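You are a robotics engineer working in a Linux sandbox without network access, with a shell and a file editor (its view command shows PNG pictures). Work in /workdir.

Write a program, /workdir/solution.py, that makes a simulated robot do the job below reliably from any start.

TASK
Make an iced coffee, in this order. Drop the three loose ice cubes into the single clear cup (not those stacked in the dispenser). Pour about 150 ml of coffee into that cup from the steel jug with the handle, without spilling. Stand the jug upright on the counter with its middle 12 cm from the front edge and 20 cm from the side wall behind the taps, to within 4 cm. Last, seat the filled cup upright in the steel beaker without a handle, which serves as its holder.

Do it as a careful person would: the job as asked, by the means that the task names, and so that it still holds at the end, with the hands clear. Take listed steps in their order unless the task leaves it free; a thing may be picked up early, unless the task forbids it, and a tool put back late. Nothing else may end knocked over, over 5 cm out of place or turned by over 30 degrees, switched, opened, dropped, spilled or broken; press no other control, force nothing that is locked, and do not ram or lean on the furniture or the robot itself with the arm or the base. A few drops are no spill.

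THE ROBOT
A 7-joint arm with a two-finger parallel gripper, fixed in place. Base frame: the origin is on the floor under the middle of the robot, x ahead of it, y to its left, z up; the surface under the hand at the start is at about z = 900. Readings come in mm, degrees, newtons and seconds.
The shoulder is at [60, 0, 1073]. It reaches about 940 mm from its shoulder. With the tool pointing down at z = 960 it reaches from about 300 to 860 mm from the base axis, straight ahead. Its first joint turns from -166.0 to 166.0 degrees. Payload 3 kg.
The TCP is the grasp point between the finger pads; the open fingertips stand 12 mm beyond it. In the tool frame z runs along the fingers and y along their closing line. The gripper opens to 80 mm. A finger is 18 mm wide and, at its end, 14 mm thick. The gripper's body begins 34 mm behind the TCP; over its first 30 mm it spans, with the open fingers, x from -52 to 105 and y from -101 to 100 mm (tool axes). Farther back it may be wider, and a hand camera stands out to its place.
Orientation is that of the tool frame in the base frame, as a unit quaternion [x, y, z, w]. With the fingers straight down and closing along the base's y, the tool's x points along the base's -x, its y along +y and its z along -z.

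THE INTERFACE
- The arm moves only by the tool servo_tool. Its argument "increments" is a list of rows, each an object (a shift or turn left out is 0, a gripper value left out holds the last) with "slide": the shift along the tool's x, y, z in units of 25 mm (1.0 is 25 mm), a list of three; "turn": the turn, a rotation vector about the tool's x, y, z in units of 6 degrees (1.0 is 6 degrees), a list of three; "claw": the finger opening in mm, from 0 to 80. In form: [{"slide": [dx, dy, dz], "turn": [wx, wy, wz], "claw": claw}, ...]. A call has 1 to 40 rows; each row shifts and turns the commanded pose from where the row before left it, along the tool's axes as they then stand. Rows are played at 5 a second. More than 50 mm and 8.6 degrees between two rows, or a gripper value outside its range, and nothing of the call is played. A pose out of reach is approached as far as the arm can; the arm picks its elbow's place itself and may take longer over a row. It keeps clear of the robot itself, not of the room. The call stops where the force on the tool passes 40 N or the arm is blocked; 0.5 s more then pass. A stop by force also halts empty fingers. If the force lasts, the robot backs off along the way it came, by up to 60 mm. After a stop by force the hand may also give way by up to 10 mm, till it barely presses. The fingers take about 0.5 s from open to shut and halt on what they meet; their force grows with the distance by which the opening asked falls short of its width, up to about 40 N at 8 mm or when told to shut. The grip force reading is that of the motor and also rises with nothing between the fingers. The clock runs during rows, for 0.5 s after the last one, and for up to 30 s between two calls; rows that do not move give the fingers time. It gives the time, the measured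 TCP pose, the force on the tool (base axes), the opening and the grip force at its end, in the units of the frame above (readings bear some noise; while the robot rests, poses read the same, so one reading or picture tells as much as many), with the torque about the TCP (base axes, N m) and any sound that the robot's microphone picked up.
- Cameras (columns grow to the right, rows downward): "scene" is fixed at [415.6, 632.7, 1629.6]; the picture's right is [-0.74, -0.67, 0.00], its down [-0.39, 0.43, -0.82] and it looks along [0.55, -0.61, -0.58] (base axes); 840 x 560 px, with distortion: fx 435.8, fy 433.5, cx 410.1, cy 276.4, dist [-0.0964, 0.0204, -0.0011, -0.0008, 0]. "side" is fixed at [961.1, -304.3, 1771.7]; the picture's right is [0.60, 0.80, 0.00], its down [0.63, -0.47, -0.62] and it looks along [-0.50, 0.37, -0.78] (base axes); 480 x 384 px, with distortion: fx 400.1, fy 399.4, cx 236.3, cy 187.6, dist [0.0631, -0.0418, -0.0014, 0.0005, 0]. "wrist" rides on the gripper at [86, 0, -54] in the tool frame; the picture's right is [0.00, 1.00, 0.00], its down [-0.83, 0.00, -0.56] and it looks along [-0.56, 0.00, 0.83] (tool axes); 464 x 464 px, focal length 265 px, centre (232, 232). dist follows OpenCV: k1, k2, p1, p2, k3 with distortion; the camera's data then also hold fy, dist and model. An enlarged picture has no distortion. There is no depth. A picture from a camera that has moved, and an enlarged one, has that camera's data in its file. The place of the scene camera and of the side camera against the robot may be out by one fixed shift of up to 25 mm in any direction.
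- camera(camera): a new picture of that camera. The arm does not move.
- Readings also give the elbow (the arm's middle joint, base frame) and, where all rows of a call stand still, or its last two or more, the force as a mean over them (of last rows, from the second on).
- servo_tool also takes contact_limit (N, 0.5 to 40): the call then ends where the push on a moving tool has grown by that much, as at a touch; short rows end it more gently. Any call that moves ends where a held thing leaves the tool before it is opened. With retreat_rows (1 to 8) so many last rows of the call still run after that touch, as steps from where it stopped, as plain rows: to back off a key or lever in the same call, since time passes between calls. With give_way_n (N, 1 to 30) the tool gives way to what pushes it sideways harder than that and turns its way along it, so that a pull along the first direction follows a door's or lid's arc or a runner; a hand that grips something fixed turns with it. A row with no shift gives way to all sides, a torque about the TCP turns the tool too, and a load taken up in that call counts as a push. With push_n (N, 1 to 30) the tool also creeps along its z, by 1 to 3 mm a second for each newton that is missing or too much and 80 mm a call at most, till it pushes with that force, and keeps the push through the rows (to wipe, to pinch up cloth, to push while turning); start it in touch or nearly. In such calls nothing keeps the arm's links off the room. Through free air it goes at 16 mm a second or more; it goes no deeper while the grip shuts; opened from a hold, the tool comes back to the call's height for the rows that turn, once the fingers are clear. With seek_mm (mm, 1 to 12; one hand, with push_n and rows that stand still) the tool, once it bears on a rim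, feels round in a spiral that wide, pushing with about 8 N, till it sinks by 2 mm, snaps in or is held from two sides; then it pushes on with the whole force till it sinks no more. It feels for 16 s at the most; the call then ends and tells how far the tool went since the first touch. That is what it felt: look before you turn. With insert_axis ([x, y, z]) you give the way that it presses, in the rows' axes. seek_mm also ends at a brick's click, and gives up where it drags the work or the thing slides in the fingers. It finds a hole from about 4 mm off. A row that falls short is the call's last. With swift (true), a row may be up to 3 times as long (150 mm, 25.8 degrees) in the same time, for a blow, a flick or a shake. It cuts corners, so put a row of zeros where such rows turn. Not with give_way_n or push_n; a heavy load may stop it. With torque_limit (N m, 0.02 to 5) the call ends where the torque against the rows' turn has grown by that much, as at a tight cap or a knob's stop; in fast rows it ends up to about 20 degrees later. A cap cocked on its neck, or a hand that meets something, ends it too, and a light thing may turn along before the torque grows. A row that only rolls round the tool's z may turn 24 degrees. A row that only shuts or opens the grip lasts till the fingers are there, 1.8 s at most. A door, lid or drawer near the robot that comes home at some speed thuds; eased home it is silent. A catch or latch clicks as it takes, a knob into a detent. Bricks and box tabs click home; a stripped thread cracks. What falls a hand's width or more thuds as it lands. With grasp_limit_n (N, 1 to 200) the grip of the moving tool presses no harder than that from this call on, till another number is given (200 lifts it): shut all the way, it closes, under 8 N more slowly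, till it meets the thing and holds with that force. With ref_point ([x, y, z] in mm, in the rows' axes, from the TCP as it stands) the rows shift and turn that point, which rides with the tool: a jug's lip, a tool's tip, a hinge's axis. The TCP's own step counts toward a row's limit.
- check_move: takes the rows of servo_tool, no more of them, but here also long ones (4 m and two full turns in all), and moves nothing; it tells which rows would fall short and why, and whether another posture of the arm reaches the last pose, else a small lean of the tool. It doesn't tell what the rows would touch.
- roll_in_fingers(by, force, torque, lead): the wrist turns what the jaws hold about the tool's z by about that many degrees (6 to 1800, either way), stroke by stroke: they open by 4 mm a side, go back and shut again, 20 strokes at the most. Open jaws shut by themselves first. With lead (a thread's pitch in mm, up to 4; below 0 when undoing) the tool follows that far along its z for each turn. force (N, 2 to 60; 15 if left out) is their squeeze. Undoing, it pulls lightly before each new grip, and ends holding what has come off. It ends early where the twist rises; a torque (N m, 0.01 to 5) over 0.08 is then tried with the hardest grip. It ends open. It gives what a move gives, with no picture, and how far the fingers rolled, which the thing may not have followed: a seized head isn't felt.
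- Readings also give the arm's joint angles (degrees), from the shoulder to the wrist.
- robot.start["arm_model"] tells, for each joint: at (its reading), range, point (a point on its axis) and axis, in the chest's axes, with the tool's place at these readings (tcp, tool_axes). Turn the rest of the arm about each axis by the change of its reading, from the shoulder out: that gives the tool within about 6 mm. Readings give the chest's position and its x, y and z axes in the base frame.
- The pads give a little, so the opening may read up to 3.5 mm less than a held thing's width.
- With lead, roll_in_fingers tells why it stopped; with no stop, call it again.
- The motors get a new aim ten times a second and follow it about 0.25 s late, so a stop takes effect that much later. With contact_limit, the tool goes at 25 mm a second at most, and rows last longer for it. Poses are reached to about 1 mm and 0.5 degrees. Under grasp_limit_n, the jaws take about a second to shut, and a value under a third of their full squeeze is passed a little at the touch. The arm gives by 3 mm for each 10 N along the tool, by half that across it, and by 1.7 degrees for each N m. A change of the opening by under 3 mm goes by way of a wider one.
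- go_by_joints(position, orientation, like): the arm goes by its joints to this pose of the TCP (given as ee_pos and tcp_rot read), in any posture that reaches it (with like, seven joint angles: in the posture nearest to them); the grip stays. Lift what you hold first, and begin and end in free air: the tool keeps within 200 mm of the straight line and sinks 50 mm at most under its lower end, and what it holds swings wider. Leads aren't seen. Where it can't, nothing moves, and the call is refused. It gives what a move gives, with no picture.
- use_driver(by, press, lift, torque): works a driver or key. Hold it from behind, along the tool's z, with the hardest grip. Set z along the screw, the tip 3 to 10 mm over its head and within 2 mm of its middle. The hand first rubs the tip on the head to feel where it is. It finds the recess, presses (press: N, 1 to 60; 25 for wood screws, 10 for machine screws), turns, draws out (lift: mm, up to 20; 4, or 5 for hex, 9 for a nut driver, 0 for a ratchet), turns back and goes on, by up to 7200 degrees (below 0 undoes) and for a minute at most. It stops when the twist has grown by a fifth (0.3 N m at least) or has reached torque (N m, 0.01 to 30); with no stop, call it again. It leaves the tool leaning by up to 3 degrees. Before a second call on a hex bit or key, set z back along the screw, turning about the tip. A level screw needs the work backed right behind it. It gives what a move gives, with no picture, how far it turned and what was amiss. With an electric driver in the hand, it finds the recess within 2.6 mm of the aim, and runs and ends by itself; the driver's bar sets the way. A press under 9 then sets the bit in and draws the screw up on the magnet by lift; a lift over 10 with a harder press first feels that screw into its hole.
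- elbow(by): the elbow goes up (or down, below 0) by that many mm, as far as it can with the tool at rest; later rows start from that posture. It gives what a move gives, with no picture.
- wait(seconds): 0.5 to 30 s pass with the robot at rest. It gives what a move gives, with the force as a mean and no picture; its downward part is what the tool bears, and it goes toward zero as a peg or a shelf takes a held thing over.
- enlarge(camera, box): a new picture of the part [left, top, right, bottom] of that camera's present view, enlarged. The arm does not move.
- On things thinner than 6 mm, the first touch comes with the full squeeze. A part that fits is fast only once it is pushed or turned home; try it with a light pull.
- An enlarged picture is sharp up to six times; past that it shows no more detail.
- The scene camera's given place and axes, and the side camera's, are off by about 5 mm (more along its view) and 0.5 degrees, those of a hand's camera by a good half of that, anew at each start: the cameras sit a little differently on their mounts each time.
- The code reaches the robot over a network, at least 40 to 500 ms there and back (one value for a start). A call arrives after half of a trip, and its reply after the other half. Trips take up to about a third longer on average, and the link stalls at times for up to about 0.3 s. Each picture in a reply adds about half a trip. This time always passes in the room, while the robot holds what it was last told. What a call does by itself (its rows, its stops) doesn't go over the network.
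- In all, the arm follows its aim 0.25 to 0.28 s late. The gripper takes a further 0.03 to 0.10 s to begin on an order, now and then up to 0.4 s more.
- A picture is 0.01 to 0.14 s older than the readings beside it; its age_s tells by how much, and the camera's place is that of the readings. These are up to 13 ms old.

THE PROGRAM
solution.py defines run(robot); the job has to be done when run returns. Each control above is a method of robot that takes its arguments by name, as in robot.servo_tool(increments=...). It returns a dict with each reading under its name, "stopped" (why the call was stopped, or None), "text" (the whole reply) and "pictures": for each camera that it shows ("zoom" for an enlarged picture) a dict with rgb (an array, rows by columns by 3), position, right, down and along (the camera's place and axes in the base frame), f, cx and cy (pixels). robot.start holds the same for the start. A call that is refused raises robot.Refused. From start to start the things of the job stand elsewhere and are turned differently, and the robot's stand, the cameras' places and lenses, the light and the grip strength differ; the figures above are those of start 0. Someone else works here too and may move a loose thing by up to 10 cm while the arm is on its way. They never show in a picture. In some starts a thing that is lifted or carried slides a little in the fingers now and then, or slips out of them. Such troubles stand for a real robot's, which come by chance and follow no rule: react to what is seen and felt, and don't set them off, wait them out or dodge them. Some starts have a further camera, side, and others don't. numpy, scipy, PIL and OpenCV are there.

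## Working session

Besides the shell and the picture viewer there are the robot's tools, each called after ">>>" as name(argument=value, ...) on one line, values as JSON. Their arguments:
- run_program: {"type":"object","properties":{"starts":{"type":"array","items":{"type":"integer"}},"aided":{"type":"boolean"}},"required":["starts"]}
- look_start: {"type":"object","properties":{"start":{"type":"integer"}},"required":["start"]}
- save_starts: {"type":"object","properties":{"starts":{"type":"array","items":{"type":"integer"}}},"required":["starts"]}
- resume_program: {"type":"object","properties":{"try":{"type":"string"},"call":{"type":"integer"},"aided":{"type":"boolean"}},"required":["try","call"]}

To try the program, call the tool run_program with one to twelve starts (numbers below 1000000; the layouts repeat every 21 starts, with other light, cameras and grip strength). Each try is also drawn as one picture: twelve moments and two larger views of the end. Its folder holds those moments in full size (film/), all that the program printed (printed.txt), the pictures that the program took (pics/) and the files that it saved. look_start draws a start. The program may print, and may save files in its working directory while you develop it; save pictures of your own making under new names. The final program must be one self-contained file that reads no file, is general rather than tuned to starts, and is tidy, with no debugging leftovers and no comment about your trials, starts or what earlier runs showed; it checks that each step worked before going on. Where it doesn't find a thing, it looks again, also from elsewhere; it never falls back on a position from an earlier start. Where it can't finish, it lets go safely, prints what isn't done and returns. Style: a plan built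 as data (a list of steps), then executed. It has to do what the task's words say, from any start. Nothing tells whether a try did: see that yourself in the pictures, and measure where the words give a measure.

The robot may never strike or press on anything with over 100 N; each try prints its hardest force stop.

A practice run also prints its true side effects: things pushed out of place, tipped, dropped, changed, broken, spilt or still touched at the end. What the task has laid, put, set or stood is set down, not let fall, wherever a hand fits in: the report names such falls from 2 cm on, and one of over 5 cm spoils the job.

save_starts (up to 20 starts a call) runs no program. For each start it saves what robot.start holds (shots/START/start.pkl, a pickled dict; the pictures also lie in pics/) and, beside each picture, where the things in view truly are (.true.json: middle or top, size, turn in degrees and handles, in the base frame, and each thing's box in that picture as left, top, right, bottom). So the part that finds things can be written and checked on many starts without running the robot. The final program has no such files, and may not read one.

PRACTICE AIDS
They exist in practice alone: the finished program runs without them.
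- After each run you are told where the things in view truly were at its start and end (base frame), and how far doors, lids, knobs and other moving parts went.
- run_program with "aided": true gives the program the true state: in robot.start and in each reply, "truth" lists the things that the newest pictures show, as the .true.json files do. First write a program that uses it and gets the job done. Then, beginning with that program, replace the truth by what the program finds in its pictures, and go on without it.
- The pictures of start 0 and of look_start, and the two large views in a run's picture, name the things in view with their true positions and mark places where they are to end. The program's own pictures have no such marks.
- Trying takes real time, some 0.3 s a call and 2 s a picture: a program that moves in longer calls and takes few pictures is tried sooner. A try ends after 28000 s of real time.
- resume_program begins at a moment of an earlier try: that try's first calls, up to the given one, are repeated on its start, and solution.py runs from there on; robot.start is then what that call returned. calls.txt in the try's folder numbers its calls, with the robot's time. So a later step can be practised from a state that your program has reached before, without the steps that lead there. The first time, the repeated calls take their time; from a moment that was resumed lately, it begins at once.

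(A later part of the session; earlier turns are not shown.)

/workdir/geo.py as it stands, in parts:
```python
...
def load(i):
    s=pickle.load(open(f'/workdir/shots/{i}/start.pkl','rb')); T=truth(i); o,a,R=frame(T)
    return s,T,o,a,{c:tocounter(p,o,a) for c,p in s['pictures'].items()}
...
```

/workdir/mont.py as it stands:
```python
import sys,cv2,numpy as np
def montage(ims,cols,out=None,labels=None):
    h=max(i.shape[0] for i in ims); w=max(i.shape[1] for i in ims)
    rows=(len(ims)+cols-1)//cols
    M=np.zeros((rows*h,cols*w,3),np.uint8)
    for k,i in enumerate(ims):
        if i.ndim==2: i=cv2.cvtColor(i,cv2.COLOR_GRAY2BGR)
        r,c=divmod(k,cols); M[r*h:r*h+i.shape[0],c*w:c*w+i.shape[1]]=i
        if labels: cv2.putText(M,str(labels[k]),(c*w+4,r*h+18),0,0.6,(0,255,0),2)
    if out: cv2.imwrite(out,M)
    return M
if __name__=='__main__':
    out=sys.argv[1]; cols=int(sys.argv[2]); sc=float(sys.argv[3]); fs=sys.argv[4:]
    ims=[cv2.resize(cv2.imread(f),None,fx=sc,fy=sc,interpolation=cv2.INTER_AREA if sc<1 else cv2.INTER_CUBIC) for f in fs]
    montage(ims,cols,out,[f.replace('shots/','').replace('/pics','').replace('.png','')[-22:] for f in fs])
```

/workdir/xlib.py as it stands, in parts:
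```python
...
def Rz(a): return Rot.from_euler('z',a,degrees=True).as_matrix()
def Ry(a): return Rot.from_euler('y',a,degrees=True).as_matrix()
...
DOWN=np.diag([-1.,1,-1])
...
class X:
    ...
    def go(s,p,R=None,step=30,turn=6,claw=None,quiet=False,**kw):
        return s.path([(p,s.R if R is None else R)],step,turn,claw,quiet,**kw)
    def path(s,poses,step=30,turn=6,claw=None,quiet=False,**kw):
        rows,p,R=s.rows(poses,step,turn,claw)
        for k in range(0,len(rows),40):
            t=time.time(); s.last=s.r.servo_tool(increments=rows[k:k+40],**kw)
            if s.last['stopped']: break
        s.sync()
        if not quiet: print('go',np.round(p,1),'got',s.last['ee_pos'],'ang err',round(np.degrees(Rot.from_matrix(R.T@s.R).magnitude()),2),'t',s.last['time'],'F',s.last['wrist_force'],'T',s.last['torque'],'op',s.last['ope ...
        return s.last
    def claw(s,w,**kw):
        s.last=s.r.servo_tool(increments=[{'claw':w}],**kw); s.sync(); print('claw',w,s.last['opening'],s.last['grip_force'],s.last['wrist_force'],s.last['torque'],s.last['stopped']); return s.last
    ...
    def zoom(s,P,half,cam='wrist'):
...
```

```bash
cd /workdir; cat > kin0.py <<'E'
import numpy as np,pickle
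from scipy.spatial.transform import Rotation as Rot
np.set_printoptions(suppress=True,linewidth=200,precision=2)
A=[0,0,0,82.5,-82.5,0,88]; D=[1073,0,316,0,384,0,0]; AL=np.radians([0,-90,90,90,-90,90,90])
def fk(q):
    q=np.radians([q[0],q[1],q[2],-q[3],q[4],180-q[5],q[6]+45]); T=np.eye(4); T[0,3]=60; Ts=[]
    for a,d,al,th in zip(A,D,AL,q):
        c,s,ca,sa=np.cos(th),np.sin(th),np.cos(al),np.sin(al)
        T=T@np.array([[c,-s,0,a],[s*ca,c*ca,-sa,-d*sa],[s*sa,c*sa,ca,d*ca],[0,0,0,1]]); Ts.append(T)
    E=np.eye(4); E[:3,:3]=Rot.from_euler('z',135,degrees=True).as_matrix(); E[2,3]=207
    return T@E,Ts
SG=np.array([1,1,1,-1,1,-1,1.])
def jac(q):
    T,Ts=fk(q); return T,np.array([np.r_[np.cross(t[:3,2],T[:3,3]-t[:3,3])/1000,t[:3,2]]*s for t,s in zip(Ts,SG)]).T
if __name__=='__main__':
    m,log=pickle.load(open('nulllog.pkl','rb'))
    prev=None
    for l in log:
        q=np.array(l['q']); T,J=jac(q); e=(T[:3,3]-l['p']); er=np.degrees(Rot.from_matrix(T[:3,:3]@l['R'].T).magnitude())
        s=''
        if prev is not None:
            qm=(q+prev)/2; J=jac(qm)[1]; n=np.linalg.svd(J)[2][-1]; n*=np.sign(n[2])
            s=f"null {n@(q-prev):6.1f} |dq| {np.linalg.norm(q-prev):5.1f}"
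        miss=np.linalg.norm(l['p']-l['tp']) if 'tp' in l else 0
        print(l['kind'][:4],q,'fk',round(np.linalg.norm(e),1),round(er,1),s,'miss',round(miss),str(l.get('stop') or '')[:30]); prev=q
E
python3 kin0.py | cut -c1-150; grep -v -E '^(go|chest|tcp|wrist|torque|open|grip|ee_|time)' runs/006_start0/printed.txt | cut -c1-260 | head -40
```

```text
star [-18.2 -39.2  -5.3 122.1  -3.3  96.9 -22.7] fk 0.5 0.1  miss 0 
init [-10.4 -14.7  23.8  79.8   6.3 113.6  15.4] fk 0.9 0.1 null   -0.6 |dq|  71.6 miss 0 
step [ -9.1 -11.2  27.4  78.5   6.4 112.8  22.7] fk 0.1 0.0 null   -0.3 |dq|   9.1 miss 1 
step [ -7.5  -6.6  30.7  75.8   6.3 113.1  30.2] fk 0.2 0.1 null   -0.2 |dq|   9.9 miss 1 
step [ -4.8  -0.8  34.3  72.2   4.3 113.   38.4] fk 0.5 0.1 null   -0.2 |dq|  11.8 miss 1 
step [ -2.    4.5  36.4  69.1   3.7 112.5  45.7] fk 0.6 0.0 null   -0.2 |dq|  10.2 miss 1 
step [  2.3  11.1  38.   64.5   1.1 112.5  53. ] fk 0.6 0.1 null   -0.2 |dq|  12.1 miss 2 
step [  7.7  18.4  38.8  57.7  -1.2 113.5  59.6] fk 0.4 0.1 null   -0.2 |dq|  13.4 miss 1 
step [ 14.4  26.6  38.2  48.3  -3.8 115.6  66.7] fk 0.4 0.2 null   -0.3 |dq|  16.2 miss 0 
step [ 26.9  39.3  32.5  27.4  -6.  122.6  70.9] fk 0.6 0.2 null   -4.8 |dq|  29.3 miss 1 
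long [ 26.7  39.2  32.5  27.7  -6.  122.5  70.9] fk 1.0 0.1 null   -0.0 |dq|   0.4 miss 250 
step [ 19.   19.5  29.9  58.3  -2.1 107.8  68.8] fk 0.7 0.1 null   -3.8 |dq|  40.3 miss 3 
step [ 16.6   7.5  29.   72.8  -2.9 100.6  68.6] fk 0.5 0.1 null   -0.2 |dq|  20.3 miss 1 
step [15.7 -1.9 28.3 82.5 -4.7 95.7 68.4] fk 0.6 0.0 null   -0.0 |dq|  14.5 miss 2 
long [  17.4  -16.1   15.2   86.2  -21.2  116.7 -101.8] fk 0.3 0.1 null    4.3 |dq| 173.4 miss 1 
step [ 17.3  -9.4  16.2  79.6 -20.5 116.8 -99.4] fk 0.5 0.1 null    0.0 |dq|   9.8 miss 1 
step [ 17.7  -2.4  17.1  72.4 -20.2 117.1 -97.7] fk 0.5 0.1 null   -0.0 |dq|  10.2 miss 1 
step [ 18.8   5.8  18.1  62.8 -21.2 118.3 -96.3] fk 0.6 0.1 null    0.1 |dq|  12.9 miss 2 
step [ 21.3  15.9  18.7  48.7 -22.7 122.1 -95. ] fk 0.5 0.1 null    0.1 |dq|  18.1 miss 3 
step [ 28.7  30.3  15.   25.6 -26.7 129.9 -97.5] fk 0.6 0.1 null   -2.4 |dq|  29.9 miss 12 
step [ 28.8  30.2  14.8  25.9 -26.5 129.7 -97.4] fk 0.4 0.1 null   -0.0 |dq|   0.5 miss 51 
step [ 29.2  28.2  11.9  29.6 -23.8 127.8 -97.2] fk 0.2 0.2 null   -5.0 |dq|   6.1 miss 88 
step [ 29.7  29.4  11.1  27.4 -23.3 128.7 -97.5] fk 0.3 0.1 null   -0.5 |dq|   2.9 miss 127 
long [  -2.6   -8.2    0.1   85.    31.7  107.2 -102.6] fk 0.1 0.1 null    2.7 |dq|  97.0 miss 2 
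rest [  -2.5   -8.1    0.1   84.8   31.5  107.3 -102.5] fk 0.1 0.0 null   -0.1 |dq|   0.3 miss 0 
elbo [ 84.7 -28.8 -60.6  86.8   4.4  99.2 -82.1] fk 0.7 0.1 null -113.6 |dq| 113.7 miss 0 
rest [ 84.6 -28.8 -60.6  86.8   4.5  99.2 -82.2] fk 0.6 0.1 null    0.1 |dq|   0.2 miss 0 
step [ 83.  -25.1 -56.4  86.2   3.2 104.4 -76.2] fk 0.4 0.1 null    0.4 |dq|   9.9 miss 1 
step [ 82.5 -21.1 -53.5  85.    2.9 110.4 -70.3] fk 0.4 0.1 null    0.6 |dq|   9.8 miss 1 
step [ 82.9 -16.3 -51.4  82.5   2.9 116.5 -65.4] fk 0.7 0.1 null    0.7 |dq|   9.8 miss 2 
step [ 83.3 -11.7 -49.9  80.3   4.7 123.1 -60.2] fk 0.8 0.0 null    0.8 |dq|  10.1 miss 1 
step [ 83.7  -5.6 -49.1  76.8   6.9 130.4 -55.5] fk 0.4 0.2 null    0.7 |dq|  11.4 miss 1 
step [ 83.6   0.6 -48.6  72.8  10.3 137.5 -51.4] fk 0.5 0.1 null    0.6 |dq|  11.6 miss 1 
long [ 79.1 -23.6 -41.   89.9 -29.5  86.3 -31.7] fk 0.5 0.1 null   -4.4 |dq|  74.5 miss 2 
step [ 80.2 -22.2 -39.6  88.9 -25.7  89.3 -31.3] fk 0.7 0.1 null    1.0 |dq|   5.5 miss 1 
step [ 81.4 -20.1 -38.7  87.3 -21.4  91.7 -30.3] fk 0.6 0.1 null    0.9 |dq|   5.9 miss 1 
step [ 85.2 -18.1 -40.1  85.1 -17.2  94.8 -29.6] fk 0.3 0.1 null   -2.3 |dq|   7.3 miss 1 
step [ 86.3 -14.9 -40.2  82.5 -12.1  97.1 -29.4] fk 0.8 0.1 null    0.9 |dq|   7.0 miss 1 
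step [ 87.3 -12.6 -39.8  81.3  -7.4  98.5 -29.5] fk 0.6 0.0 null    0.9 |dq|   5.7 miss 1 
step [ 88.   -8.9 -40.1  78.6  -1.1 100.7 -29.1] fk 0.5 0.1 null    0.8 |dq|   8.1 miss 1 
step [ 88.2  -4.9 -40.3  75.4   4.8 102.9 -29.5] fk 0.5 0.1 null    0.8 |dq|   8.1 miss 0 
long [ 66.9 -20.3 -55.7  81.6  28.6 126.8  37.1] fk 0.9 0.1 null   -0.3 |dq|  80.9 miss 2 
step [ 61.2 -25.5 -49.5  88.3  26.  118.2  44.4] fk 0.6 0.1 null   -1.5 |dq|  16.6 miss 1 
step [ 54.1 -30.1 -43.2  95.2  24.2 109.4  50.5] fk 0.9 0.2 null    0.6 |dq|  16.6 miss 1 
step [ 48.  -33.3 -38.4 101.1  22.9 101.7  56.4] fk 0.6 0.1 null    0.6 |dq|  14.2 miss 1 
step [ 42.5 -35.9 -34.5 106.4  21.7  94.4  62.1] fk 0.3 0.0 null    0.5 |dq|  12.9 miss 1 
step [ 37.9 -39.2 -30.4 112.1  19.4  86.3  69.2] fk 0.7 0.2 null   -1.3 |dq|  14.2 miss 1 
long [ 55.9   1.7 -19.7  62.5   7.6 120.5  44. ] fk 0.7 0.1 null    1.3 |dq|  80.7 miss 1 
rest [ 55.9   1.8 -19.7  62.5   7.8 120.5  44.2] fk 0.5 0.1 null   -0.0 |dq|   0.3 miss 0 
elbo [ 102.2   30.  -106.6   59.2   40.5  131.    22.7] fk 0.6 0.1 null -110.2 |dq| 110.2 miss 0 
rest [ 102.2   29.9 -106.5   59.1   40.4  131.1   22.8] fk 0.7 0.1 null    0.1 |dq|   0.2 miss 0 
step [ 92.3  26.7 -95.8  54.9  40.7 132.   13.4] fk 0.9 0.1 null    1.0 |dq|  18.2 miss 1 
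step [ 78.2  26.4 -84.6  48.5  43.5 134.7   3.5] fk 0.2 0.1 null    1.3 |dq|  21.9 miss 1 
step [ 55.3  30.9 -70.2  32.5  53.2 142.2  -3.2] fk 0.7 0.1 null    1.5 |dq|  34.7 miss 2 
step [ 45.2  33.2 -63.4  23.9  58.6 144.7  -1.9] fk 0.5 0.1 null   -1.0 |dq|  16.3 miss 19 
step [ 45.2  33.1 -62.8  24.2  57.8 144.6  -2.6] fk 0.8 0.2 null   -0.1 |dq|   1.3 miss 42 
step [ 45.   33.  -62.5  24.2  57.4 144.5  -3.2] fk 0.5 0.1 null   -0.0 |dq|   0.8 miss 66 
step [ 44.8  32.8 -61.8  24.5  57.2 144.5  -3.7] fk 0.6 0.1 null   -0.0 |dq|   1.0 miss 89 
step [ 44.6  33.  -61.9  24.4  57.1 144.6  -4.4] fk 0.8 0.1 null   -0.1 |dq|   0.8 miss 112 
step [ 44.3  32.9 -61.4  24.6  57.2 144.6  -4.9] fk 0.1 0.1 null    0.0 |dq|   0.8 miss 135 
step [ 44.2  32.9 -61.1  24.4  56.9 144.6  -5.3] fk 0.0 0.2 null    0.0 |dq|   0.6 miss 160 
long [ 48.4  33.5 -62.4  24.7  49.5 138.4   7.3] fk 0.7 0.2 null   -1.6 |dq|  16.5 miss 159 
step [ 45.   31.8 -55.2  24.7  39.6 137.6  12.7] fk 0.6 0.1 null    9.3 |dq|  13.9 miss 3 
step [ 45.3  30.9 -53.6  26.2  36.  136.7  13.5] fk 0.3 0.0 null   -0.5 |dq|   4.5 miss 26 
step [ 43.6  26.8 -40.9  30.6  23.7 133.7  16.3] fk 0.6 0.2 null   19.1 |dq|  19.2 miss 51 
step [ 41.5  24.7 -33.5  33.1  17.3 132.1  18.2] fk 0.6 0.1 null   10.4 |dq|  10.8 miss 78 
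step [ 36.3  28.5 -30.7  25.2  17.7 135.6  21. ] fk 0.6 0.1 null    2.1 |dq|  11.5 miss 101 
step [ 36.1  28.2 -31.   26.2  16.5 135.3  21.8] fk 0.6 0.1 null    0.1 |dq|   1.8 miss 126 
step [ 33.4  26.  -22.9  29.1   9.4 133.9  24.2] fk 0.4 0.1 null   11.9 |dq|  12.0 miss 150 
long [ 31.1  16.4 -26.7  53.9   9.6 124.2  29.5] fk 0.6 0.1 null    0.2 |dq|  29.1 miss 1 
step [ 35.9   5.9 -24.7  68.6   9.5 115.4  34.5] fk 0.9 0.1 null    0.0 |dq|  21.4 miss 1 
step [ 38.6  -3.3 -22.   80.5  10.  107.2  39.2] fk 0.6 0.0 null    0.2 |dq|  18.2 miss 1 
step [ 40.1 -10.5 -18.9  89.8  11.  100.   43. ] fk 0.9 0.1 null    0.4 |dq|  14.7 miss 1 
step [ 41.  -17.1 -16.   98.3  13.1  92.6  45.6] fk 0.2 0.0 null    0.4 |dq|  13.8 miss 1 
step [ 44.2 -23.1 -14.5 106.2  14.4  84.4  49.3] fk 0.5 0.1 null   -3.0 |dq|  13.9 miss 2 
step [ 44.7 -28.1 -11.1 112.8  16.   77.3  51.2] fk 0.7 0.1 null    0.4 |dq|  11.7 miss 1 
step [ 45.5 -32.7  -7.9 119.6  19.   69.1  52.7] fk 0.6 0.1 null    0.4 |dq|  12.5 miss 1 
long [ 37.4  29.3   1.2  28.3 -24.8 114.8  95.6] fk 0.8 0.1 null   10.4 |dq| 134.8 miss 39 
rest [ 37.5  29.2   1.1  28.4 -24.8 114.9  95.5] fk 0.6 0.1 null   -0.1 |dq|   0.2 miss 0 
elbo [ 37.8  31.5   0.8  24.2 -24.9 116.5  94.7] fk 0.8 0.1 null   -5.1 |dq|   5.1 miss 0 
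rest [ 37.8  31.4   0.7  24.3 -24.9 116.6  94.8] fk 0.6 0.1 null   -0.1 |dq|   0.2 miss 0 
step [ 35.9  19.3  -1.6  46.2 -18.6 105.5  85.5] fk 0.3 0.1 null   -6.5 |dq|  29.7 miss 1 
step [ 32.3  17.2  -0.5  49.9 -14.8 103.   73. ] fk 0.7 0.1 null    0.1 |dq|  14.5 miss 1 
step [ 29.2  16.7   0.3  51.6 -11.8 101.7  60.2] fk 0.6 0.1 null    0.0 |dq|  13.7 miss 2 
step [ 25.9  16.8   1.1  51.8  -7.8 102.5  47.5] fk 0.5 0.1 null    0.0 |dq|  13.8 miss 2 
step [ 23.   17.5   1.8  51.6  -5.3 102.9  34.3] fk 0.6 0.0 null   -0.0 |dq|  13.8 miss 1 
step [ 20.5  21.1   2.6  46.   -3.4 107.4  21.6] fk 0.9 0.1 null   -0.1 |dq|  15.4 miss 0 
step [ 17.9  26.9   3.8  37.   -1.7 113.5   9.2] fk 0.3 0.1 null    0.0 |dq|  17.8 miss 1 
step [ 17.7  33.5   3.2  25.7  -1.5 120.    0.2] fk 0.5 0.1 null   -1.5 |dq|  17.2 miss 6 
step [ 17.3  32.8   3.4  27.3  -1.2 119.7  -1.3] fk 0.0 0.2 null    0.1 |dq|   2.4 miss 20 
step [ 17.1  34.3   3.5  24.8  -1.6 121.2  -4.2] fk 0.6 0.1 null   -0.1 |dq|   4.4 miss 31 
step [ 16.5  34.    3.9  25.9  -1.3 121.4  -7.2] fk 0.6 0.1 null   -0.0 |dq|   3.3 miss 44 
step [ 16.2  31.3   3.3  30.9  -0.9 119.5 -10.2] fk 0.3 0.0 null   -1.1 |dq|   6.7 miss 57 
long [ 13.5 -17.3   4.  106.9 -24.1  67.9  34. ] fk 0.5 0.1 null    5.7 |dq| 115.3 miss 3 
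step [ 14.2 -14.6   7.4 102.1 -24.2  73.1  39.3] fk 0.9 0.1 null    0.2 |dq|   9.9 miss 0 
step [ 15.2 -10.9  10.8  95.6 -24.4  79.4  44.8] fk 1.0 0.0 null    0.2 |dq|  11.8 miss 2 
step [ 16.5  -6.6  13.9  88.7 -24.7  85.6  49.9] fk 0.4 0.1 null    0.2 |dq|  11.9 miss 2 
step [ 18.2  -1.7  16.7  81.5 -26.4  91.2  55.8] fk 0.5 0.1 null    0.1 |dq|  12.5 miss 2 
step [ 21.1   4.5  19.5  71.6 -28.3  98.6  60.6] fk 0.4 0.1 null    0.2 |dq|  15.3 miss 1 
step [ 25.7  12.8  21.3  58.6 -31.1 106.7  65.6] fk 0.4 0.1 null   -0.0 |dq|  19.0 miss 0 
step [ 34.1  24.6  21.3  38.3 -36.5 117.2  67.7] fk 0.2 0.1 null    0.0 |dq|  27.7 miss 3 
step [ 39.8  32.4  18.4  24.3 -39.9 122.6  64.9] fk 0.5 0.1 null   -0.2 |dq|  18.6 miss 31 
long [ 28.2 -32.2   2.4 112.8 -14.5 101.    8.1] fk 0.5 0.1 null   -3.3 |dq| 129.4 miss 1 
step [ 30.3 -28.2   0.5 108.9 -13.   97.    0.3] fk 0.4 0.1 null    0.2 |dq|  10.9 miss 1 
step [ 32.1 -24.6  -1.6 105.3 -10.8  92.7  -7.6] fk 1.0 0.1 null    0.2 |dq|  10.9 miss 0 
step [ 33.8 -20.3  -3.9 101.2  -7.7  89.2 -16.5] fk 0.5 0.1 null    0.2 |dq|  12.0 miss 2 
step [ 35.2 -14.9  -5.9  94.8  -3.7  87.7 -25.5] fk 0.3 0.2 null    0.2 |dq|  13.2 miss 2 
step [ 36.1  -9.8  -8.3  89.2   1.8  85.9 -35.7] fk 0.4 0.1 null    0.0 |dq|  14.2 miss 2 
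step [ 36.1  -2.6 -10.   80.2   7.4  86.9 -45.9] fk 0.8 0.1 null    0.1 |dq|  16.5 miss 1 
step [ 34.4   5.2 -11.1  69.9  15.   89.6 -56. ] fk 0.9 0.2 null    0.1 |dq|  18.4 miss 1 
step [ 31.   15.8 -10.6  54.5  22.2  95.2 -64. ] fk 0.4 0.2 null    0.1 |dq|  22.6 miss 1 
step [ 24.2  34.4  -6.5  22.9  27.9 108.  -64.7] fk 0.8 0.1 null    0.9 |dq|  40.1 miss 13 
step [ 24.2  34.4  -6.5  23.   27.9 108.  -64.7] fk 0.4 0.1 null   -0.0 |dq|   0.1 miss 51 
long [ 19.9  33.    4.4  26.6  20.3 110.5 -84.9] fk 0.8 0.1 null   10.7 |dq|  25.0 miss 125 
rest [ 19.9  33.    4.3  26.6  20.4 110.5 -84.8] fk 0.9 0.2 null   -0.1 |dq|   0.2 miss 0 
elbo [ 19.9  33.    4.3  26.6  20.4 110.5 -84.8] fk 0.8 0.2 null    0.0 |dq|   0.0 miss 0 
rest [ 19.9  33.    4.3  26.6  20.4 110.5 -84.8] fk 0.8 0.2 null    0.0 |dq|   0.0 miss 0 
step [ 19.3  23.4   5.6  43.7  19.6 102.8 -98.3] fk 1.0 0.1 null    1.2 |dq|  25.1 miss 1 
step [  18.6   17.9    6.8   53.6   19.7   97.7 -111. ] fk 0.5 0.1 null    0.2 |dq|  17.8 miss 0 
step [  18.    15.3    8.1   58.2   19.7   95.7 -122.6] fk 0.8 0.1 null    0.3 |dq|  13.0 miss 1 
step [  17.6   13.3    9.1   61.9   19.4   93.7 -133.6] fk 0.3 0.1 null    0.1 |dq|  12.0 miss 1 
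step [  16.8   10.4   10.2   67.1   20.4   91.1 -146.1] fk 0.6 0.1 null    0.2 |dq|  14.2 miss 1 
step [  16.3    8.6   11.1   70.3   20.8   89.7 -157.7] fk 0.7 0.1 null    0.2 |dq|  12.3 miss 0 
step [  15.8    6.9   11.9   73.1   21.5   88.5 -169.4] fk 0.6 0.1 null    0.2 |dq|  12.3 miss 0 
step [  15.5    5.4   12.6   76.    22.4   87.1 -181.4] fk 0.5 0.1 null    0.1 |dq|  12.6 miss 1 
step [  15.4    3.7   13.2   78.8   22.6   85.8 -192.6] fk 0.1 0.1 null    0.1 |dq|  11.8 miss 0 
step [  15.2    2.5   13.7   80.6   23.4   85.7 -204.5] fk 0.6 0.0 null    0.2 |dq|  12.1 miss 2 
step [ -49.7   11.1   88.1   83.7   11.    81.8 -208.2] fk 0.3 0.1 null   99.3 |dq| 100.1 miss 2 
step [ -49.6   26.   100.8   85.9   -6.4   80.4 -208.8] fk 0.5 0.1 null   23.4 |dq|  26.3 miss 1 
step [ -42.7   41.8  108.4   86.5  -25.    83.7 -208.8] fk 0.3 0.1 null   24.5 |dq|  26.7 miss 1 
long [  -4.    86.1  150.6   75.3  -86.9  127.4 -209. ] fk 0.5 0.1 null  102.5 |dq| 105.4 miss 188 
join [ 12.3 -19.9   1.6  93.3   0.5 106.5  13.8] fk 0.7 0.1 null -127.1 |dq| 302.9 miss 0 
rest [ 12.2 -19.8   1.6  93.3   0.4 106.5  13.8] fk 0.4 0.1 null    0.1 |dq|   0.2 miss 0 
long [ 13.4 -12.    4.5  90.3   0.8 101.6  17.9] fk 0.4 0.1 null    0.1 |dq|  11.0 miss 3 
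join [ 40.7 -21.5 -18.5  93.4  -7.2 106.8  21.3] fk 0.8 0.0 null  -36.9 |dq|  38.4 miss 0 
rest [ 40.7 -21.4 -18.4  93.3  -7.1 106.8  21.3] fk 0.8 0.0 null    0.1 |dq|   0.2 miss 0 
long [ 41.2 -12.1 -18.5  89.6  -3.7 102.2  22.3] fk 0.1 0.1 null    0.8 |dq|  11.6 miss 2 
join [-30.8 -24.7  30.4  92.9  13.1 108.4   1.4] fk 0.4 0.1 null   91.3 |dq|  92.2 miss 0 
rest [-30.8 -24.7  30.3  92.9  13.1 108.4   1.5] fk 0.4 0.1 null   -0.1 |dq|   0.1 miss 0 
long [-30.2 -16.   39.3  89.8  10.  102.4   9.8] fk 0.6 0.1 null   -0.6 |dq|  16.8 miss 0 
would fall short: row 1, 2, 3, 4, 5, 6, 7, 8, 9 (row 1: the arm is stretched; short by 28.0 mm and 4.0 degrees; no clear posture reaches the last pose from here)
every row is in reach
every row is in reach
joint angles: [84.7, -28.8, -60.6, 86.8, 4.4, 99.2, -82.1]
elbow: [120.1, -121.0, 1370.8]
ch
every row is in reach
every row is in reach
every row is in reach
joint angles: [102.2, 30.0, -106.6, 59.2, 40.5, 131.0, 22.7]
elbow: [106.3, 149.2, 1360.3]
ches
would fall short: row 4, 6, 7, 8, 10, 11, 12, 13, 14, 15, 16, 17, 18, 19, 20, 21 (row 4: the arm is stretched; short by 11.0 mm and 6.0 degrees; no clear posture reaches the last pose from here)
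every row is in reach
would fall short: row 12, 13 (row 12: the arm is stretched; short by 20.0 mm and 6.0 degrees; no clear posture reaches the last pose from here; it does with the tool turned by [4.0, -27.0, 13.0] degrees about the base axes)
joint angles: [37.8, 31.5, 0.8, 24.2, -24.9, 116.5, 94.7]
elbow: [247.4, 143.2, 1298.0]
out of reach, approached as far as the arm
every row is in reach
every row is in reach
would fall short: row 4 (row 4: the arm is stretched; short by 1.0 mm and 3.0 degrees; another posture of the arm reaches the last pose)
joint angles: [19.9, 33.0, 4.3, 26.6, 20.4, 110.5, -84.8]
elbow: [282.8, 89.4, 1294.6]
out of reach, approached as far as the a
would fall short: row 4, 5, 6, 7, 8, 9, 10, 11, 12, 13, 14, 15, 16, 17, 18, 19, 20, 21, 22, 23, 24, 25, 26 (row 4: joint 7 at its end (1 is at the shoulder); short by 6.0 mm and 5.0 degrees; no clear posture reaches the last pose from here; it does with the to
joint angles: [12.3, -19.9, 1.6, 93.3, 0.5, 106.5, 13.8]
elbow: [30.1, -5.9, 1398.0]
joint angles: [40.7, -21.5, -18.5, 93.4, -7.2, 106.8, 21.3]
elbow: [45.3, -46.6, 1395.8]
joint angles: [-30.8, -24.7, 30.4, 92.9, 13.1, 108.4, 1.4]
elbow: [20.5, 70.6, 1390.2]
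```

```bash
cd /workdir; cat > solution.py <<'E'
import sys; sys.path.insert(0,'/workdir')
from xlib import *
def extra(r): return [l for l in r['text'].split('\n') if l.split(':')[0] not in ('time','ee_pos','tcp_rot','wrist_force','torque','opening','grip_force','joint angles','elbow','chest position','chest axes',"joints allow a turn about the tool's z of")]
def show(robot,names):
    r=robot.camera(camera='scene')
    for t in r['truth']:
        if any(n in t['name'] for n in names): print('   ',{k:v for k,v in t.items() if k not in('box','size')})
def run(robot):
    x=X(robot)
    C=np.array([589,3,1018.])
    for p,yaw in (((427,-156),-8),((441,-262),-3),((469,-312),47)):
        R=Rz(yaw)@DOWN
        if p[1]<-250: R=Rz(yaw)@Ry(-12)@DOWN
        P=np.array([*p,915.])
        x.go([380,p[1]+40,1100],R,claw=50,quiet=True); x.go(P-R[:,2]*80,R,quiet=True); robot.camera(camera='wrist')
        x.go(P,R,step=15,contact_limit=8); x.claw(0,grasp_limit_n=15); print(extra(x.last))
        x.go(P-R[:,2]*80,R,step=15); robot.camera(camera='wrist')
        x.path([([380,-156,1080],R),([450,0,1090],DOWN),(C+[0,0,50],DOWN)]); robot.camera(camera='wrist')
        x.go(C-[0,0,5],step=10); x.claw(30); print(extra(x.last)); r=robot.wait(seconds=1); print(extra(r))
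        x.go(C+[0,0,70],quiet=True); robot.camera(camera='wrist'); x.zoom(C-[0,0,100],50); show(robot,['ice','cup'])
        x.path([([450,0,1090],DOWN),([380,-156,1100],DOWN)],quiet=True)
E
```

```text
(no output)
```

>>> run_program(starts=[0], aided=true)

```text
start 0: the program ran to its end; ended at 75 s after 54 calls; force stops 0; side effects: none; picture: runs/007_start0/film.png
truly, at the start (base frame, mm): ice cube middle [441.0, -262.0, 909.0], turned 87.0 degrees; plastic cup middle [589.0, 3.0, 959.0], turned 107.0 degrees; ice cube middle [469.0, -312.0, 909.0], turned 47.0 degrees; ice cube middle [427.0, -156.0, 909.0], turned -98.0 degrees; steel milk jug middle [378.0, -7.0, 955.0], turned 142.0 degrees; right counter corner top [410.0, -130.0, 900.0], turned -90.0 degrees; steel beaker middle [757.0, 245.0, 944.0], turned 81.0 degrees
truly, at the end (base frame, mm): ice cube middle [572.0, 11.0, 922.0], turned 64.0 degrees; plastic cup middle [588.0, 3.0, 959.0], turned 108.0 degrees; ice cube middle [586.0, -11.0, 922.0], turned -20.0 degrees; ice cube middle [599.0, 13.0, 921.0], turned -107.0 degrees; steel milk jug middle [378.0, -7.0, 955.0], turned 142.0 degrees; right counter corner top [410.0, -130.0, 900.0], turned -90.0 degrees; steel beaker middle [757.0, 245.0, 944.0], turned 81.0 degrees; right pick-up tray middle [427.0, 226.0, 916.0], slid to 0.0 (shut 0.0, open 135.0)
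truly, parts that move: right pick-up tray slides from 0 (shut) to 135 (open) mm: 0 at the start, 0 to 0 on the way, 0 at the end; hot water key slides from 0 (shut) to 2 (open) mm: -0 at the start, -0 to -0 on the way, -0 at the end; americano key slides from 0 (shut) to 2 (open) mm: -0 at the start, -0 to -0 on the way, -0 at the end; rinse key slides from 0 (shut) to 2 (open) mm: -0 at the start, -0 to -0 on the way, -0 at the end; lungo key slides from 0 (shut) to 2 (open) mm: -0 at the start, -0 to -0 on the way, -0 at the end; stop key slides from 0 (shut) to 2 (open) mm: -0 at the start, -0 to -0 on the way, -0 at the end; double key slides from 0 (shut) to 2 (open) mm: -0 at the start, -0 to -0 on the way, -0 at the end
 -0.3] T [0.03, 0.01, 0.0] op 20.6 11.7 q [-8.9, -2.9, 9.2, 122.3, 0.6, 60.6, 0.1] stop None []
go [ 589.    3. 1013.] got [590.5, 3.5, 1011.5] ang err 0.11 t 41.7 F [-0.5, 0.7, 0.6] T [-0.02, 0.02, 0.0] op 20.6 11.8 q [-8.7, 1.0, 9.1, 126.6, -0.1, 52.5, 0.7] stop None []
claw 30 29.9 0.0 [0.0, 0.0, -0.2] [0.01, 0.03, 0.0] None
['mean force: [-0.4, 0.13, -0.06]']
['mean force: [0.09, 0.1, 0.22]']
zoom [178, 115, 288, 225] (464, 464, 3) 1119.4 227.8 493.5 [ 5.619e-01  6.000e-04 -8.273e-01] [ 5.619e-01  7.000e-04 -8.272e-01]
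    {'name': 'ice cube', 'centre': [581.0, 11.0, 922.0], 'yaw': 83.0, 'tilt': 90, 'foot_top_z': [912.0, 933.0]}
    {'name': 'plastic cup', 'centre': [588.0, 3.0, 959.0], 'yaw': 108.0, 'tilt': 0, 'foot_top_z': [900.0, 1018.0]}
    {'name': 'ice cube', 'centre': [469.0, -312.0, 909.0], 'yaw': 47.0, 'tilt': 0, 'foot_top_z': [900.0, 919.0]}
    {'name': 'ice cube', 'centre': [603.0, 6.0, 921.0], 'yaw': -97.0, 'tilt': 90, 'foot_top_z': [912.0, 931.0]}
go [ 469. -312.  915.] got [469.8, -311.3, 914.4] ang err 0.22 t 56.9 F [0.5, -0.8, 0.0] T [-0.01, 0.03, 0.0] op 49.9 0.1 q [-1.4, 10.6, -38.0, 133.4, 28.4, 41.1, -107.8] stop None []
claw 0 19.5 12.1 [0.2, 0.3, -0.5] [0.0, 0.07, 0.0] None
['mean force: [-0.12, 0.03, -0.21]']
go [ 457.7 -324.2  993.3] got [455.4, -324.1, 994.6] ang err 0.39 t 61.5 F [-0.6, -0.3, -0.5] T [0.0, 0.02, -0.04] op 19.5 11.6 q [-1.5, -0.8, -40.8, 131.7, 14.8, 49.6, -98.9] stop None []
go [ 589.    3. 1068.] got [590.5, 2.8, 1069.2] ang err 0.47 t 66.3 F [-0.2, -0.8, 0.2] T [0.0, 0.01, -0.01] op 19.5 11.7 q [-9.6, -2.9, 9.7, 122.3, 0.8, 60.3, -0.7] stop None []
go [ 589.    3. 1013.] got [587.5, 3.6, 1013.1] ang err 0.11 t 68.2 F [0.3, 0.2, -0.8] T [0.01, 0.03, 0.04] op 19.5 11.8 q [-9.4, 0.2, 9.7, 127.4, 0.2, 52.1, -0.2] stop None []
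claw 30 29.8 0.1 [-0.7, -0.8, -0.3] [0.04, 0.02, -0.01] None
['mean force: [0.03, 0.18, 0.1]']
['mean force: [-0.2, 0.03, -0.24]']
zoom [173, 111, 285, 223] (464, 464, 3) 1099.4 244.4 501.3 [ 0.5665  0.0035 -0.8241] [ 0.5666  0.0035 -0.824 ]
    {'name': 'ice cube', 'centre': [572.0, 11.0, 922.0], 'yaw': 64.0, 'tilt': 90, 'foot_top_z': [912.0, 933.0]}
    {'name': 'plastic cup', 'centre': [588.0, 3.0, 959.0], 'yaw': 108.0, 'tilt': 0, 'foot_top_z': [900.0, 1018.0]}
    {'name': 'ice cube', 'centre': [586.0, -11.0, 922.0], 'yaw': -20.0, 'tilt': 90, 'foot_top_z': [912.0, 932.0]}
    {'name': 'ice cube', 'centre': [599.0, 13.0, 921.0], 'yaw': -107.0, 'tilt': 90, 'foot_top_z': [912.0, 931.0]}
```

```bash
cd /workdir; python3 mont.py v/a.png 4 0.8 $(ls runs/007_start0/pics/*{wrist,zoom}.png | sort | sed -n '2,6p;14,16p'); head -8 runs/007_start0/printed.txt | cut -c1-200
```

```text
go [ 427. -156.  915.] got [426.3, -155.0, 913.4] ang err 0.26 t 7.5 F [0.4, -0.4, -0.1] T [-0.02, 0.01, 0.01] op 49.9 0.1 q [-18.4, -9.2, -4.8, 156.3, -1.5, 32.7, -13.8] stop None []
claw 0 20.9 11.9 [0.5, -0.3, 0.7] [0.04, -0.02, 0.01] None
['mean force: [-0.01, 0.06, -0.09]']
go [ 427. -156.  995.] got [428.0, -154.1, 995.9] ang err 0.12 t 12.0 F [0.5, 0.1, -1.1] T [0.0, 0.02, -0.01] op 20.9 11.6 q [-18.4, -20.0, -4.5, 151.9, -2.0, 48.0, -13.2] stop None []
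go [ 589.    3. 1068.] got [588.4, 0.6, 1066.8] ang err 0.34 t 15.8 F [-0.6, -0.1, -0.9] T [0.03, 0.02, 0.0] op 20.9 11.7 q [-10.5, -2.9, 10.3, 122.6, 0.8, 60.5, -0.5] stop None []
go [ 589.    3. 1013.] got [589.5, 4.6, 1014.9] ang err 0.11 t 17.7 F [-0.4, 0.1, 0.2] T [0.02, 0.0, -0.01] op 20.9 11.6 q [-10.0, 0.7, 10.5, 126.4, 0.0, 53.1, 0.5] stop None []
claw 30 29.8 0.1 [-0.5, 0.0, 0.7] [0.0, -0.01, -0.01] None
['mean force: [-0.33, -0.13, 0.05]', 'heard: thud']
```

View /workdir/v/a.png

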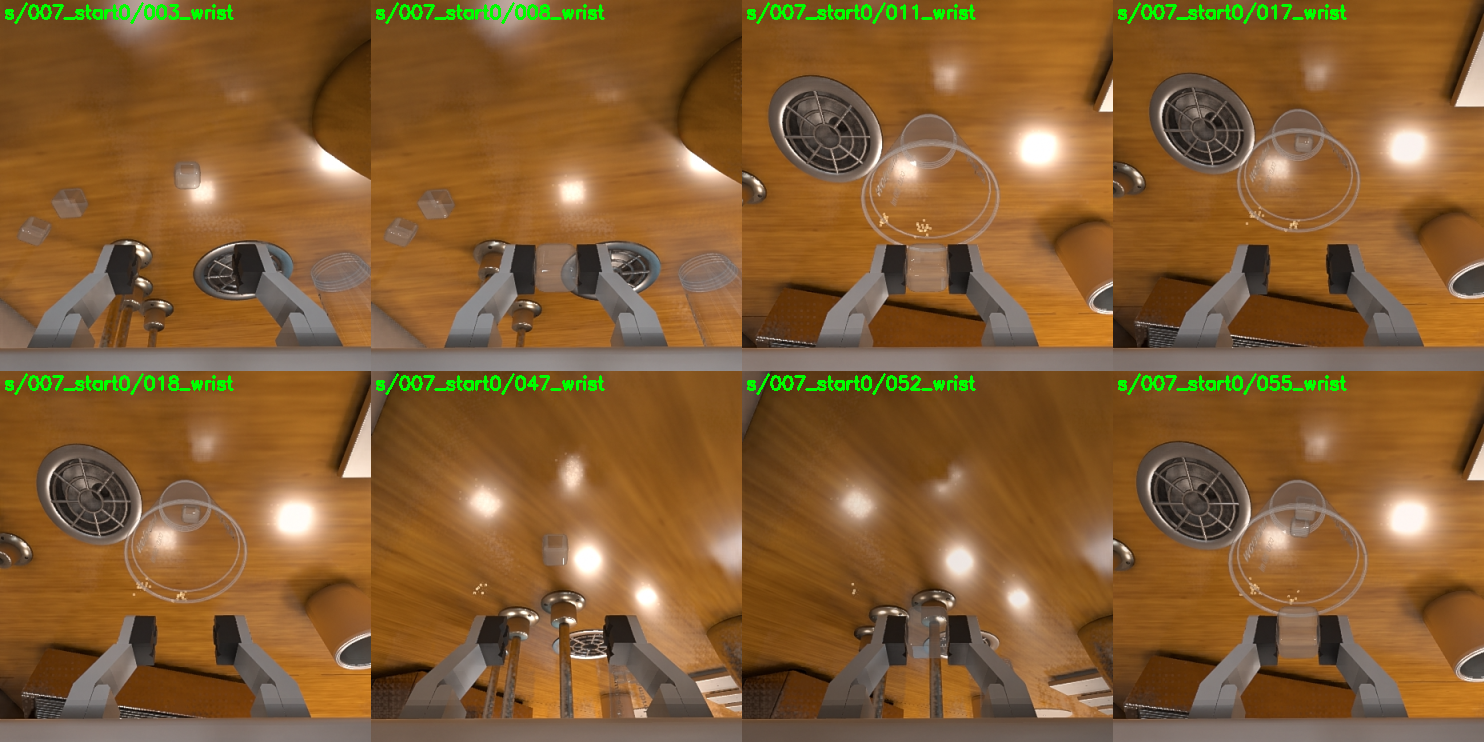

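```bash
cd /workdir; cat >> xlib.py <<'E'
def extra(r): return [l for l in r['text'].split('\n') if l.split(':')[0] not in ('time','ee_pos','tcp_rot','wrist_force','torque','opening','grip_force','joint angles','elbow','chest position','chest axes',"joints allow a turn about the tool's z of")]
def show(robot,names,r=None):
    r=r or robot.check_move(increments=[{}])
    for t in r['truth']:
        if any(n in t['name'] for n in names): print('   ',{k:v for k,v in t.items() if k not in('box','size','handles')})
E
cat > solution.py <<'E'
import sys; sys.path.insert(0,'/workdir')
from xlib import *
def run(robot):
    x=X(robot); robot.camera(camera='scene')
    C=np.array([588,3,1018.]); A=np.array([393,-18.7,900]); phi=15; zg=86
    G=Ry(-phi)@DOWN; g=np.array([0,0,zg]); lip=np.array([42.5,0,110])
    def pose(Rj,pj): return pj+Rj@g,Rj@G
    Rj=Rz(-38); P,R=pose(Rj,A)
    x.go(P+[0,0,120],R,claw=80,quiet=True); x.go(P+[0,0,55],R,quiet=True); robot.camera(camera='wrist')
    print('tare',robot.wait(seconds=4)['mean force'])
    x.go(P,R,step=10,contact_limit=6); x.claw(0,grasp_limit_n=200)
    x.go(P+[0,0,40],R,step=8); r=robot.wait(seconds=4); print(r['mean force'],r['torque']); show(robot,['jug','cup']); robot.camera(camera='wrist')
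    az=60; d=Rz(az)@[1,0,0]
    def ppose(th,h,back): 
        Rj=Rz(az)@Ry(th); return pose(Rj,C-d*back+[0,0,h]-Rj@lip)
    x.go(P+[0,0,80],R,step=10,quiet=True)
    x.go(*ppose(0,45,70),step=15,turn=4); r=robot.wait(seconds=4); print(r['mean force']); show(robot,['jug'])
    x.go(*ppose(30,30,35),step=8,turn=2);
    x.go(*ppose(40,20,22),step=8,turn=2);
    for th in range(42,76,2):
        x.go(*ppose(th,18,20),step=8,turn=1,quiet=True); r0=robot.wait(seconds=1); r=robot.wait(seconds=3); print(th,r0['mean force'][2],r['mean force'],r['torque'],extra(r)[1:],r['opening'],[(t['tilt'],{k:v for k,v in t.items() if k not in ('name','centre','size','yaw','tilt','foot_top_z','handles','box')}) for t in r['truth'] if 'jug' in t['name'] or 'cup' in t['name']])
        if th%8==2: x.zoom(C,110,'scene')
        if r['mean force'][2]>-1.0: break
    x.go(*ppose(30,30,35),step=8,turn=3); x.go(*ppose(0,45,70),step=10,turn=3); r=robot.wait(seconds=4); print(r['mean force']); show(robot,['jug','cup','ice']); x.zoom(C,110,'scene')
E
```

```text
(no output)
```

>>> resume_program(try="007_start0", call=54, aided=true)

```text
start 0: the program ran to its end; ended at 246 s after 84 calls; force stops 29, the hardest at 46 N; side effects: milk jug is still touched; picture: runs/008_start0/film.png
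truly, at the start (base frame, mm): ice cube middle [441.0, -262.0, 909.0], turned 87.0 degrees; plastic cup middle [589.0, 3.0, 959.0], turned 107.0 degrees; ice cube middle [469.0, -312.0, 909.0], turned 47.0 degrees; ice cube middle [427.0, -156.0, 909.0], turned -98.0 degrees; steel milk jug middle [378.0, -7.0, 955.0], turned 142.0 degrees; right counter corner top [410.0, -130.0, 900.0], turned -90.0 degrees; steel beaker middle [757.0, 245.0, 944.0], turned 81.0 degrees
truly, at the end (base frame, mm): ice cube middle [572.0, 11.0, 922.0], turned 64.0 degrees; plastic cup middle [588.0, 3.0, 959.0], turned 108.0 degrees; ice cube middle [586.0, -11.0, 922.0], turned -20.0 degrees; ice cube middle [599.0, 13.0, 921.0], turned -107.0 degrees; steel milk jug middle [513.0, -116.0, 998.0], turned -131.0 degrees; right counter corner top [410.0, -130.0, 900.0], turned -90.0 degrees; steel beaker middle [757.0, 245.0, 944.0], turned 81.0 degrees; right pick-up tray middle [427.0, 226.0, 916.0], slid to 0.0 (shut 0.0, open 135.0)
truly, parts that move: right pick-up tray slides from 0 (shut) to 135 (open) mm: 0 at the start, 0 to 0 on the way, 0 at the end; hot water key slides from 0 (shut) to 2 (open) mm: -0 at the start, -0 to -0 on the way, -0 at the end; americano key slides from 0 (shut) to 2 (open) mm: -0 at the start, -0 to -0 on the way, -0 at the end; rinse key slides from 0 (shut) to 2 (open) mm: -0 at the start, -0 to -0 on the way, -0 at the end; lungo key slides from 0 (shut) to 2 (open) mm: -0 at the start, -0 to -0 on the way, -0 at the end; stop key slides from 0 (shut) to 2 (open) mm: -0 at the start, -0 to -0 on the way, -0 at the end; double key slides from 0 (shut) to 2 (open) mm: -0 at the start, -0 to -0 on the way, -0 at the end
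-0.02] ['stops so far: 17, the hardest at 46 N'] 74.7 [(0, {}), (8, {})]
62 -4.33 [-0.02, -0.29, -4.56] [0.03, -0.02, -0.02] ['stops so far: 19, the hardest at 46 N'] 74.8 [(0, {}), (9, {})]
64 -4.54 [-0.76, -0.52, -5.26] [0.1, -0.08, -0.03] ['stops so far: 21, the hardest at 46 N'] 74.7 [(0, {}), (9, {})]
66 -4.96 [-1.96, -0.79, -5.81] [0.19, -0.28, -0.04] ['stops so far: 22, the hardest at 46 N'] 74.7 [(0, {}), (8, {})]
zoom [510, 308, 617, 415] (564, 840, 3) 2189.5 -370.6 -160.7 [ 0.547  -0.6075 -0.576 ] [ 0.547  -0.6075 -0.576 ]
68 -4.62 [-2.01, -0.94, -4.36] [0.17, -0.29, -0.03] ['stops so far: 23, the hardest at 46 N'] 74.7 [(0, {}), (8, {})]
70 2.33 [-0.25, -0.07, -4.57] [0.01, 0.01, 0.01] ['stops so far: 25, the hardest at 46 N'] 74.4 [(0, {}), (8, {})]
72 -4.45 [-1.27, -0.3, -4.56] [0.11, -0.17, 0.03] ['stops so far: 26, the hardest at 46 N'] 74.4 [(0, {}), (8, {})]
74 -4.83 [-0.54, -0.41, -4.59] [0.1, -0.09, -0.01] ['stops so far: 27, the hardest at 46 N'] 74.4 [(0, {}), (9, {})]
zoom [510, 308, 617, 415] (564, 840, 3) 2189.5 -370.6 -160.7 [ 0.547  -0.6075 -0.576 ] [ 0.547  -0.6075 -0.576 ]
go [ 546.1  -69.6 1048.5] got [514.4, -106.0, 1038.2] ang err 25.58 t 239.4 F [-4.4, -2.2, -4.1] T [0.17, -0.12, -0.01] op 74.4 37.2 q [-3.6, -14.7, -8.3, 141.7, -8.4, 46.7, -46.8] stop stopped in row 5: the force on the tool passed its limit at 40 N (the readings are from after the stop); the commanded pose is now the measured one []
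go [ 531.8  -94.4 1039. ] got [523.2, -102.1, 1036.9] ang err 12.95 t 241.7 F [-5.3, 1.2, -8.9] T [0.19, 0.12, 0.0] op 74.4 37.3 q [-0.1, -14.1, -13.7, 141.1, 3.9, 45.5, -66.0] stop stopped in row 6: the force on the tool passed its limit at 40 N (the readings are from after the stop); the commanded pose is now the measured one []
[-1.93, -1.12, -5.43]
    {'name': 'ice cube', 'centre': [572.0, 11.0, 922.0], 'yaw': 64.0, 'tilt': 90, 'foot_top_z': [912.0, 933.0]}
    {'name': 'plastic cup', 'centre': [588.0, 3.0, 959.0], 'yaw': 108.0, 'tilt': 0, 'foot_top_z': [900.0, 1018.0]}
    {'name': 'ice cube', 'centre': [586.0, -11.0, 922.0], 'yaw': -20.0, 'tilt': 90, 'foot_top_z': [912.0, 932.0]}
    {'name': 'ice cube', 'centre': [599.0, 13.0, 921.0], 'yaw': -107.0, 'tilt': 90, 'foot_top_z': [912.0, 931.0]}
    {'name': 'steel milk jug', 'centre': [513.0, -116.0, 998.0], 'yaw': -131.0, 'tilt': 7, 'foot_top_z': [935.0, 1062.0]}
zoom [510, 308, 617, 415] (564, 840, 3) 2189.5 -370.6 -160.7 [ 0.547  -0.6075 -0.576 ] [ 0.547  -0.6075 -0.576 ]
```

```bash
cd /workdir; head -12 runs/008_start0/printed.txt | cut -c1-260; ls runs/008_start0/film | tr '\n' ' '; python3 mont.py v/a.png 3 0.8 $(ls runs/008_start0/pics/*{wrist,zoom}.png | sort | sed -n '2,4p')
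```

```text
tare [-0.07, 0.05, 0.1]
go [393.  -18.7 986. ] got [392.7, -18.3, 986.7] ang err 0.14 t 85.8 F [-0.1, 0.3, -0.2] T [-0.02, 0.02, -0.01] op 79.9 0.0 q [-18.2, -41.0, 22.7, 171.5, 9.4, 35.6, 31.8] stop None []
claw 0 74.9 39.9 [0.3, 0.2, 0.1] [0.03, 0.03, 0.0] None
go [ 393.   -18.7 1026. ] got [392.6, -19.5, 1025.9] ang err 0.18 t 88.9 F [-0.4, 0.8, -3.7] T [-0.01, -0.03, -0.01] op 74.9 39.8 q [-18.9, -46.4, 21.6, 168.2, 9.8, 44.1, 29.8] stop None []
[0.02, 0.08, -4.48] [-0.01, -0.03, 0.0]
    {'name': 'plastic cup', 'centre': [588.0, 3.0, 959.0], 'yaw': 108.0, 'tilt': 0, 'foot_top_z': [900.0, 1018.0]}
    {'name': 'steel milk jug', 'centre': [378.0, -8.0, 994.0], 'yaw': 142.0, 'tilt': 0, 'foot_top_z': [939.0, 1049.0]}
go [ 531.8  -94.4 1039. ] got [526.8, -92.1, 1039.1] ang err 3.77 t 100.9 F [-0.4, -0.1, -4.2] T [-0.02, -0.06, -0.01] op 74.9 39.4 q [5.2, -13.2, -19.9, 139.4, 13.4, 48.3, -79.2] stop stopped in row 25: the force on the tool passed its limit at 40 N (the read
[-0.03, 0.01, -4.46]
    {'name': 'steel milk jug', 'centre': [517.0, -107.0, 1007.0], 'yaw': -124.0, 'tilt': 1, 'foot_top_z': [952.0, 1063.0]}
go [ 546.1  -69.6 1048.5] got [523.0, -97.3, 1042.7] ang err 28.91 t 107.6 F [-0.5, -2.0, 1.4] T [0.12, 0.18, 0.04] op 74.9 40.2 q [4.0, -14.6, -18.4, 140.7, 9.4, 46.4, -74.1] stop stopped in row 7: the force on the tool passed its limit at 45 N (the readings 
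go [ 553.   -57.6 1046.9] got [525.9, -99.4, 1038.7] ang err 36.63 t 109.4 F [1.6, -1.5, -5.1] T [0.04, 0.0, -0.04] op 74.8 39.6 q [3.1, -13.6, -17.2, 140.2, 6.6, 46.4, -69.7] stop stopped in row 7: the force on the tool passed its limit at 46 N (the readings 
00_0s.png 01_21s.png 02_40s.png 03_66s.png 04_83s.png 05_101s.png 06_117s.png 07_142s.png 08_166s.png 09_199s.png 10_232s.png 11_246s.png 
```

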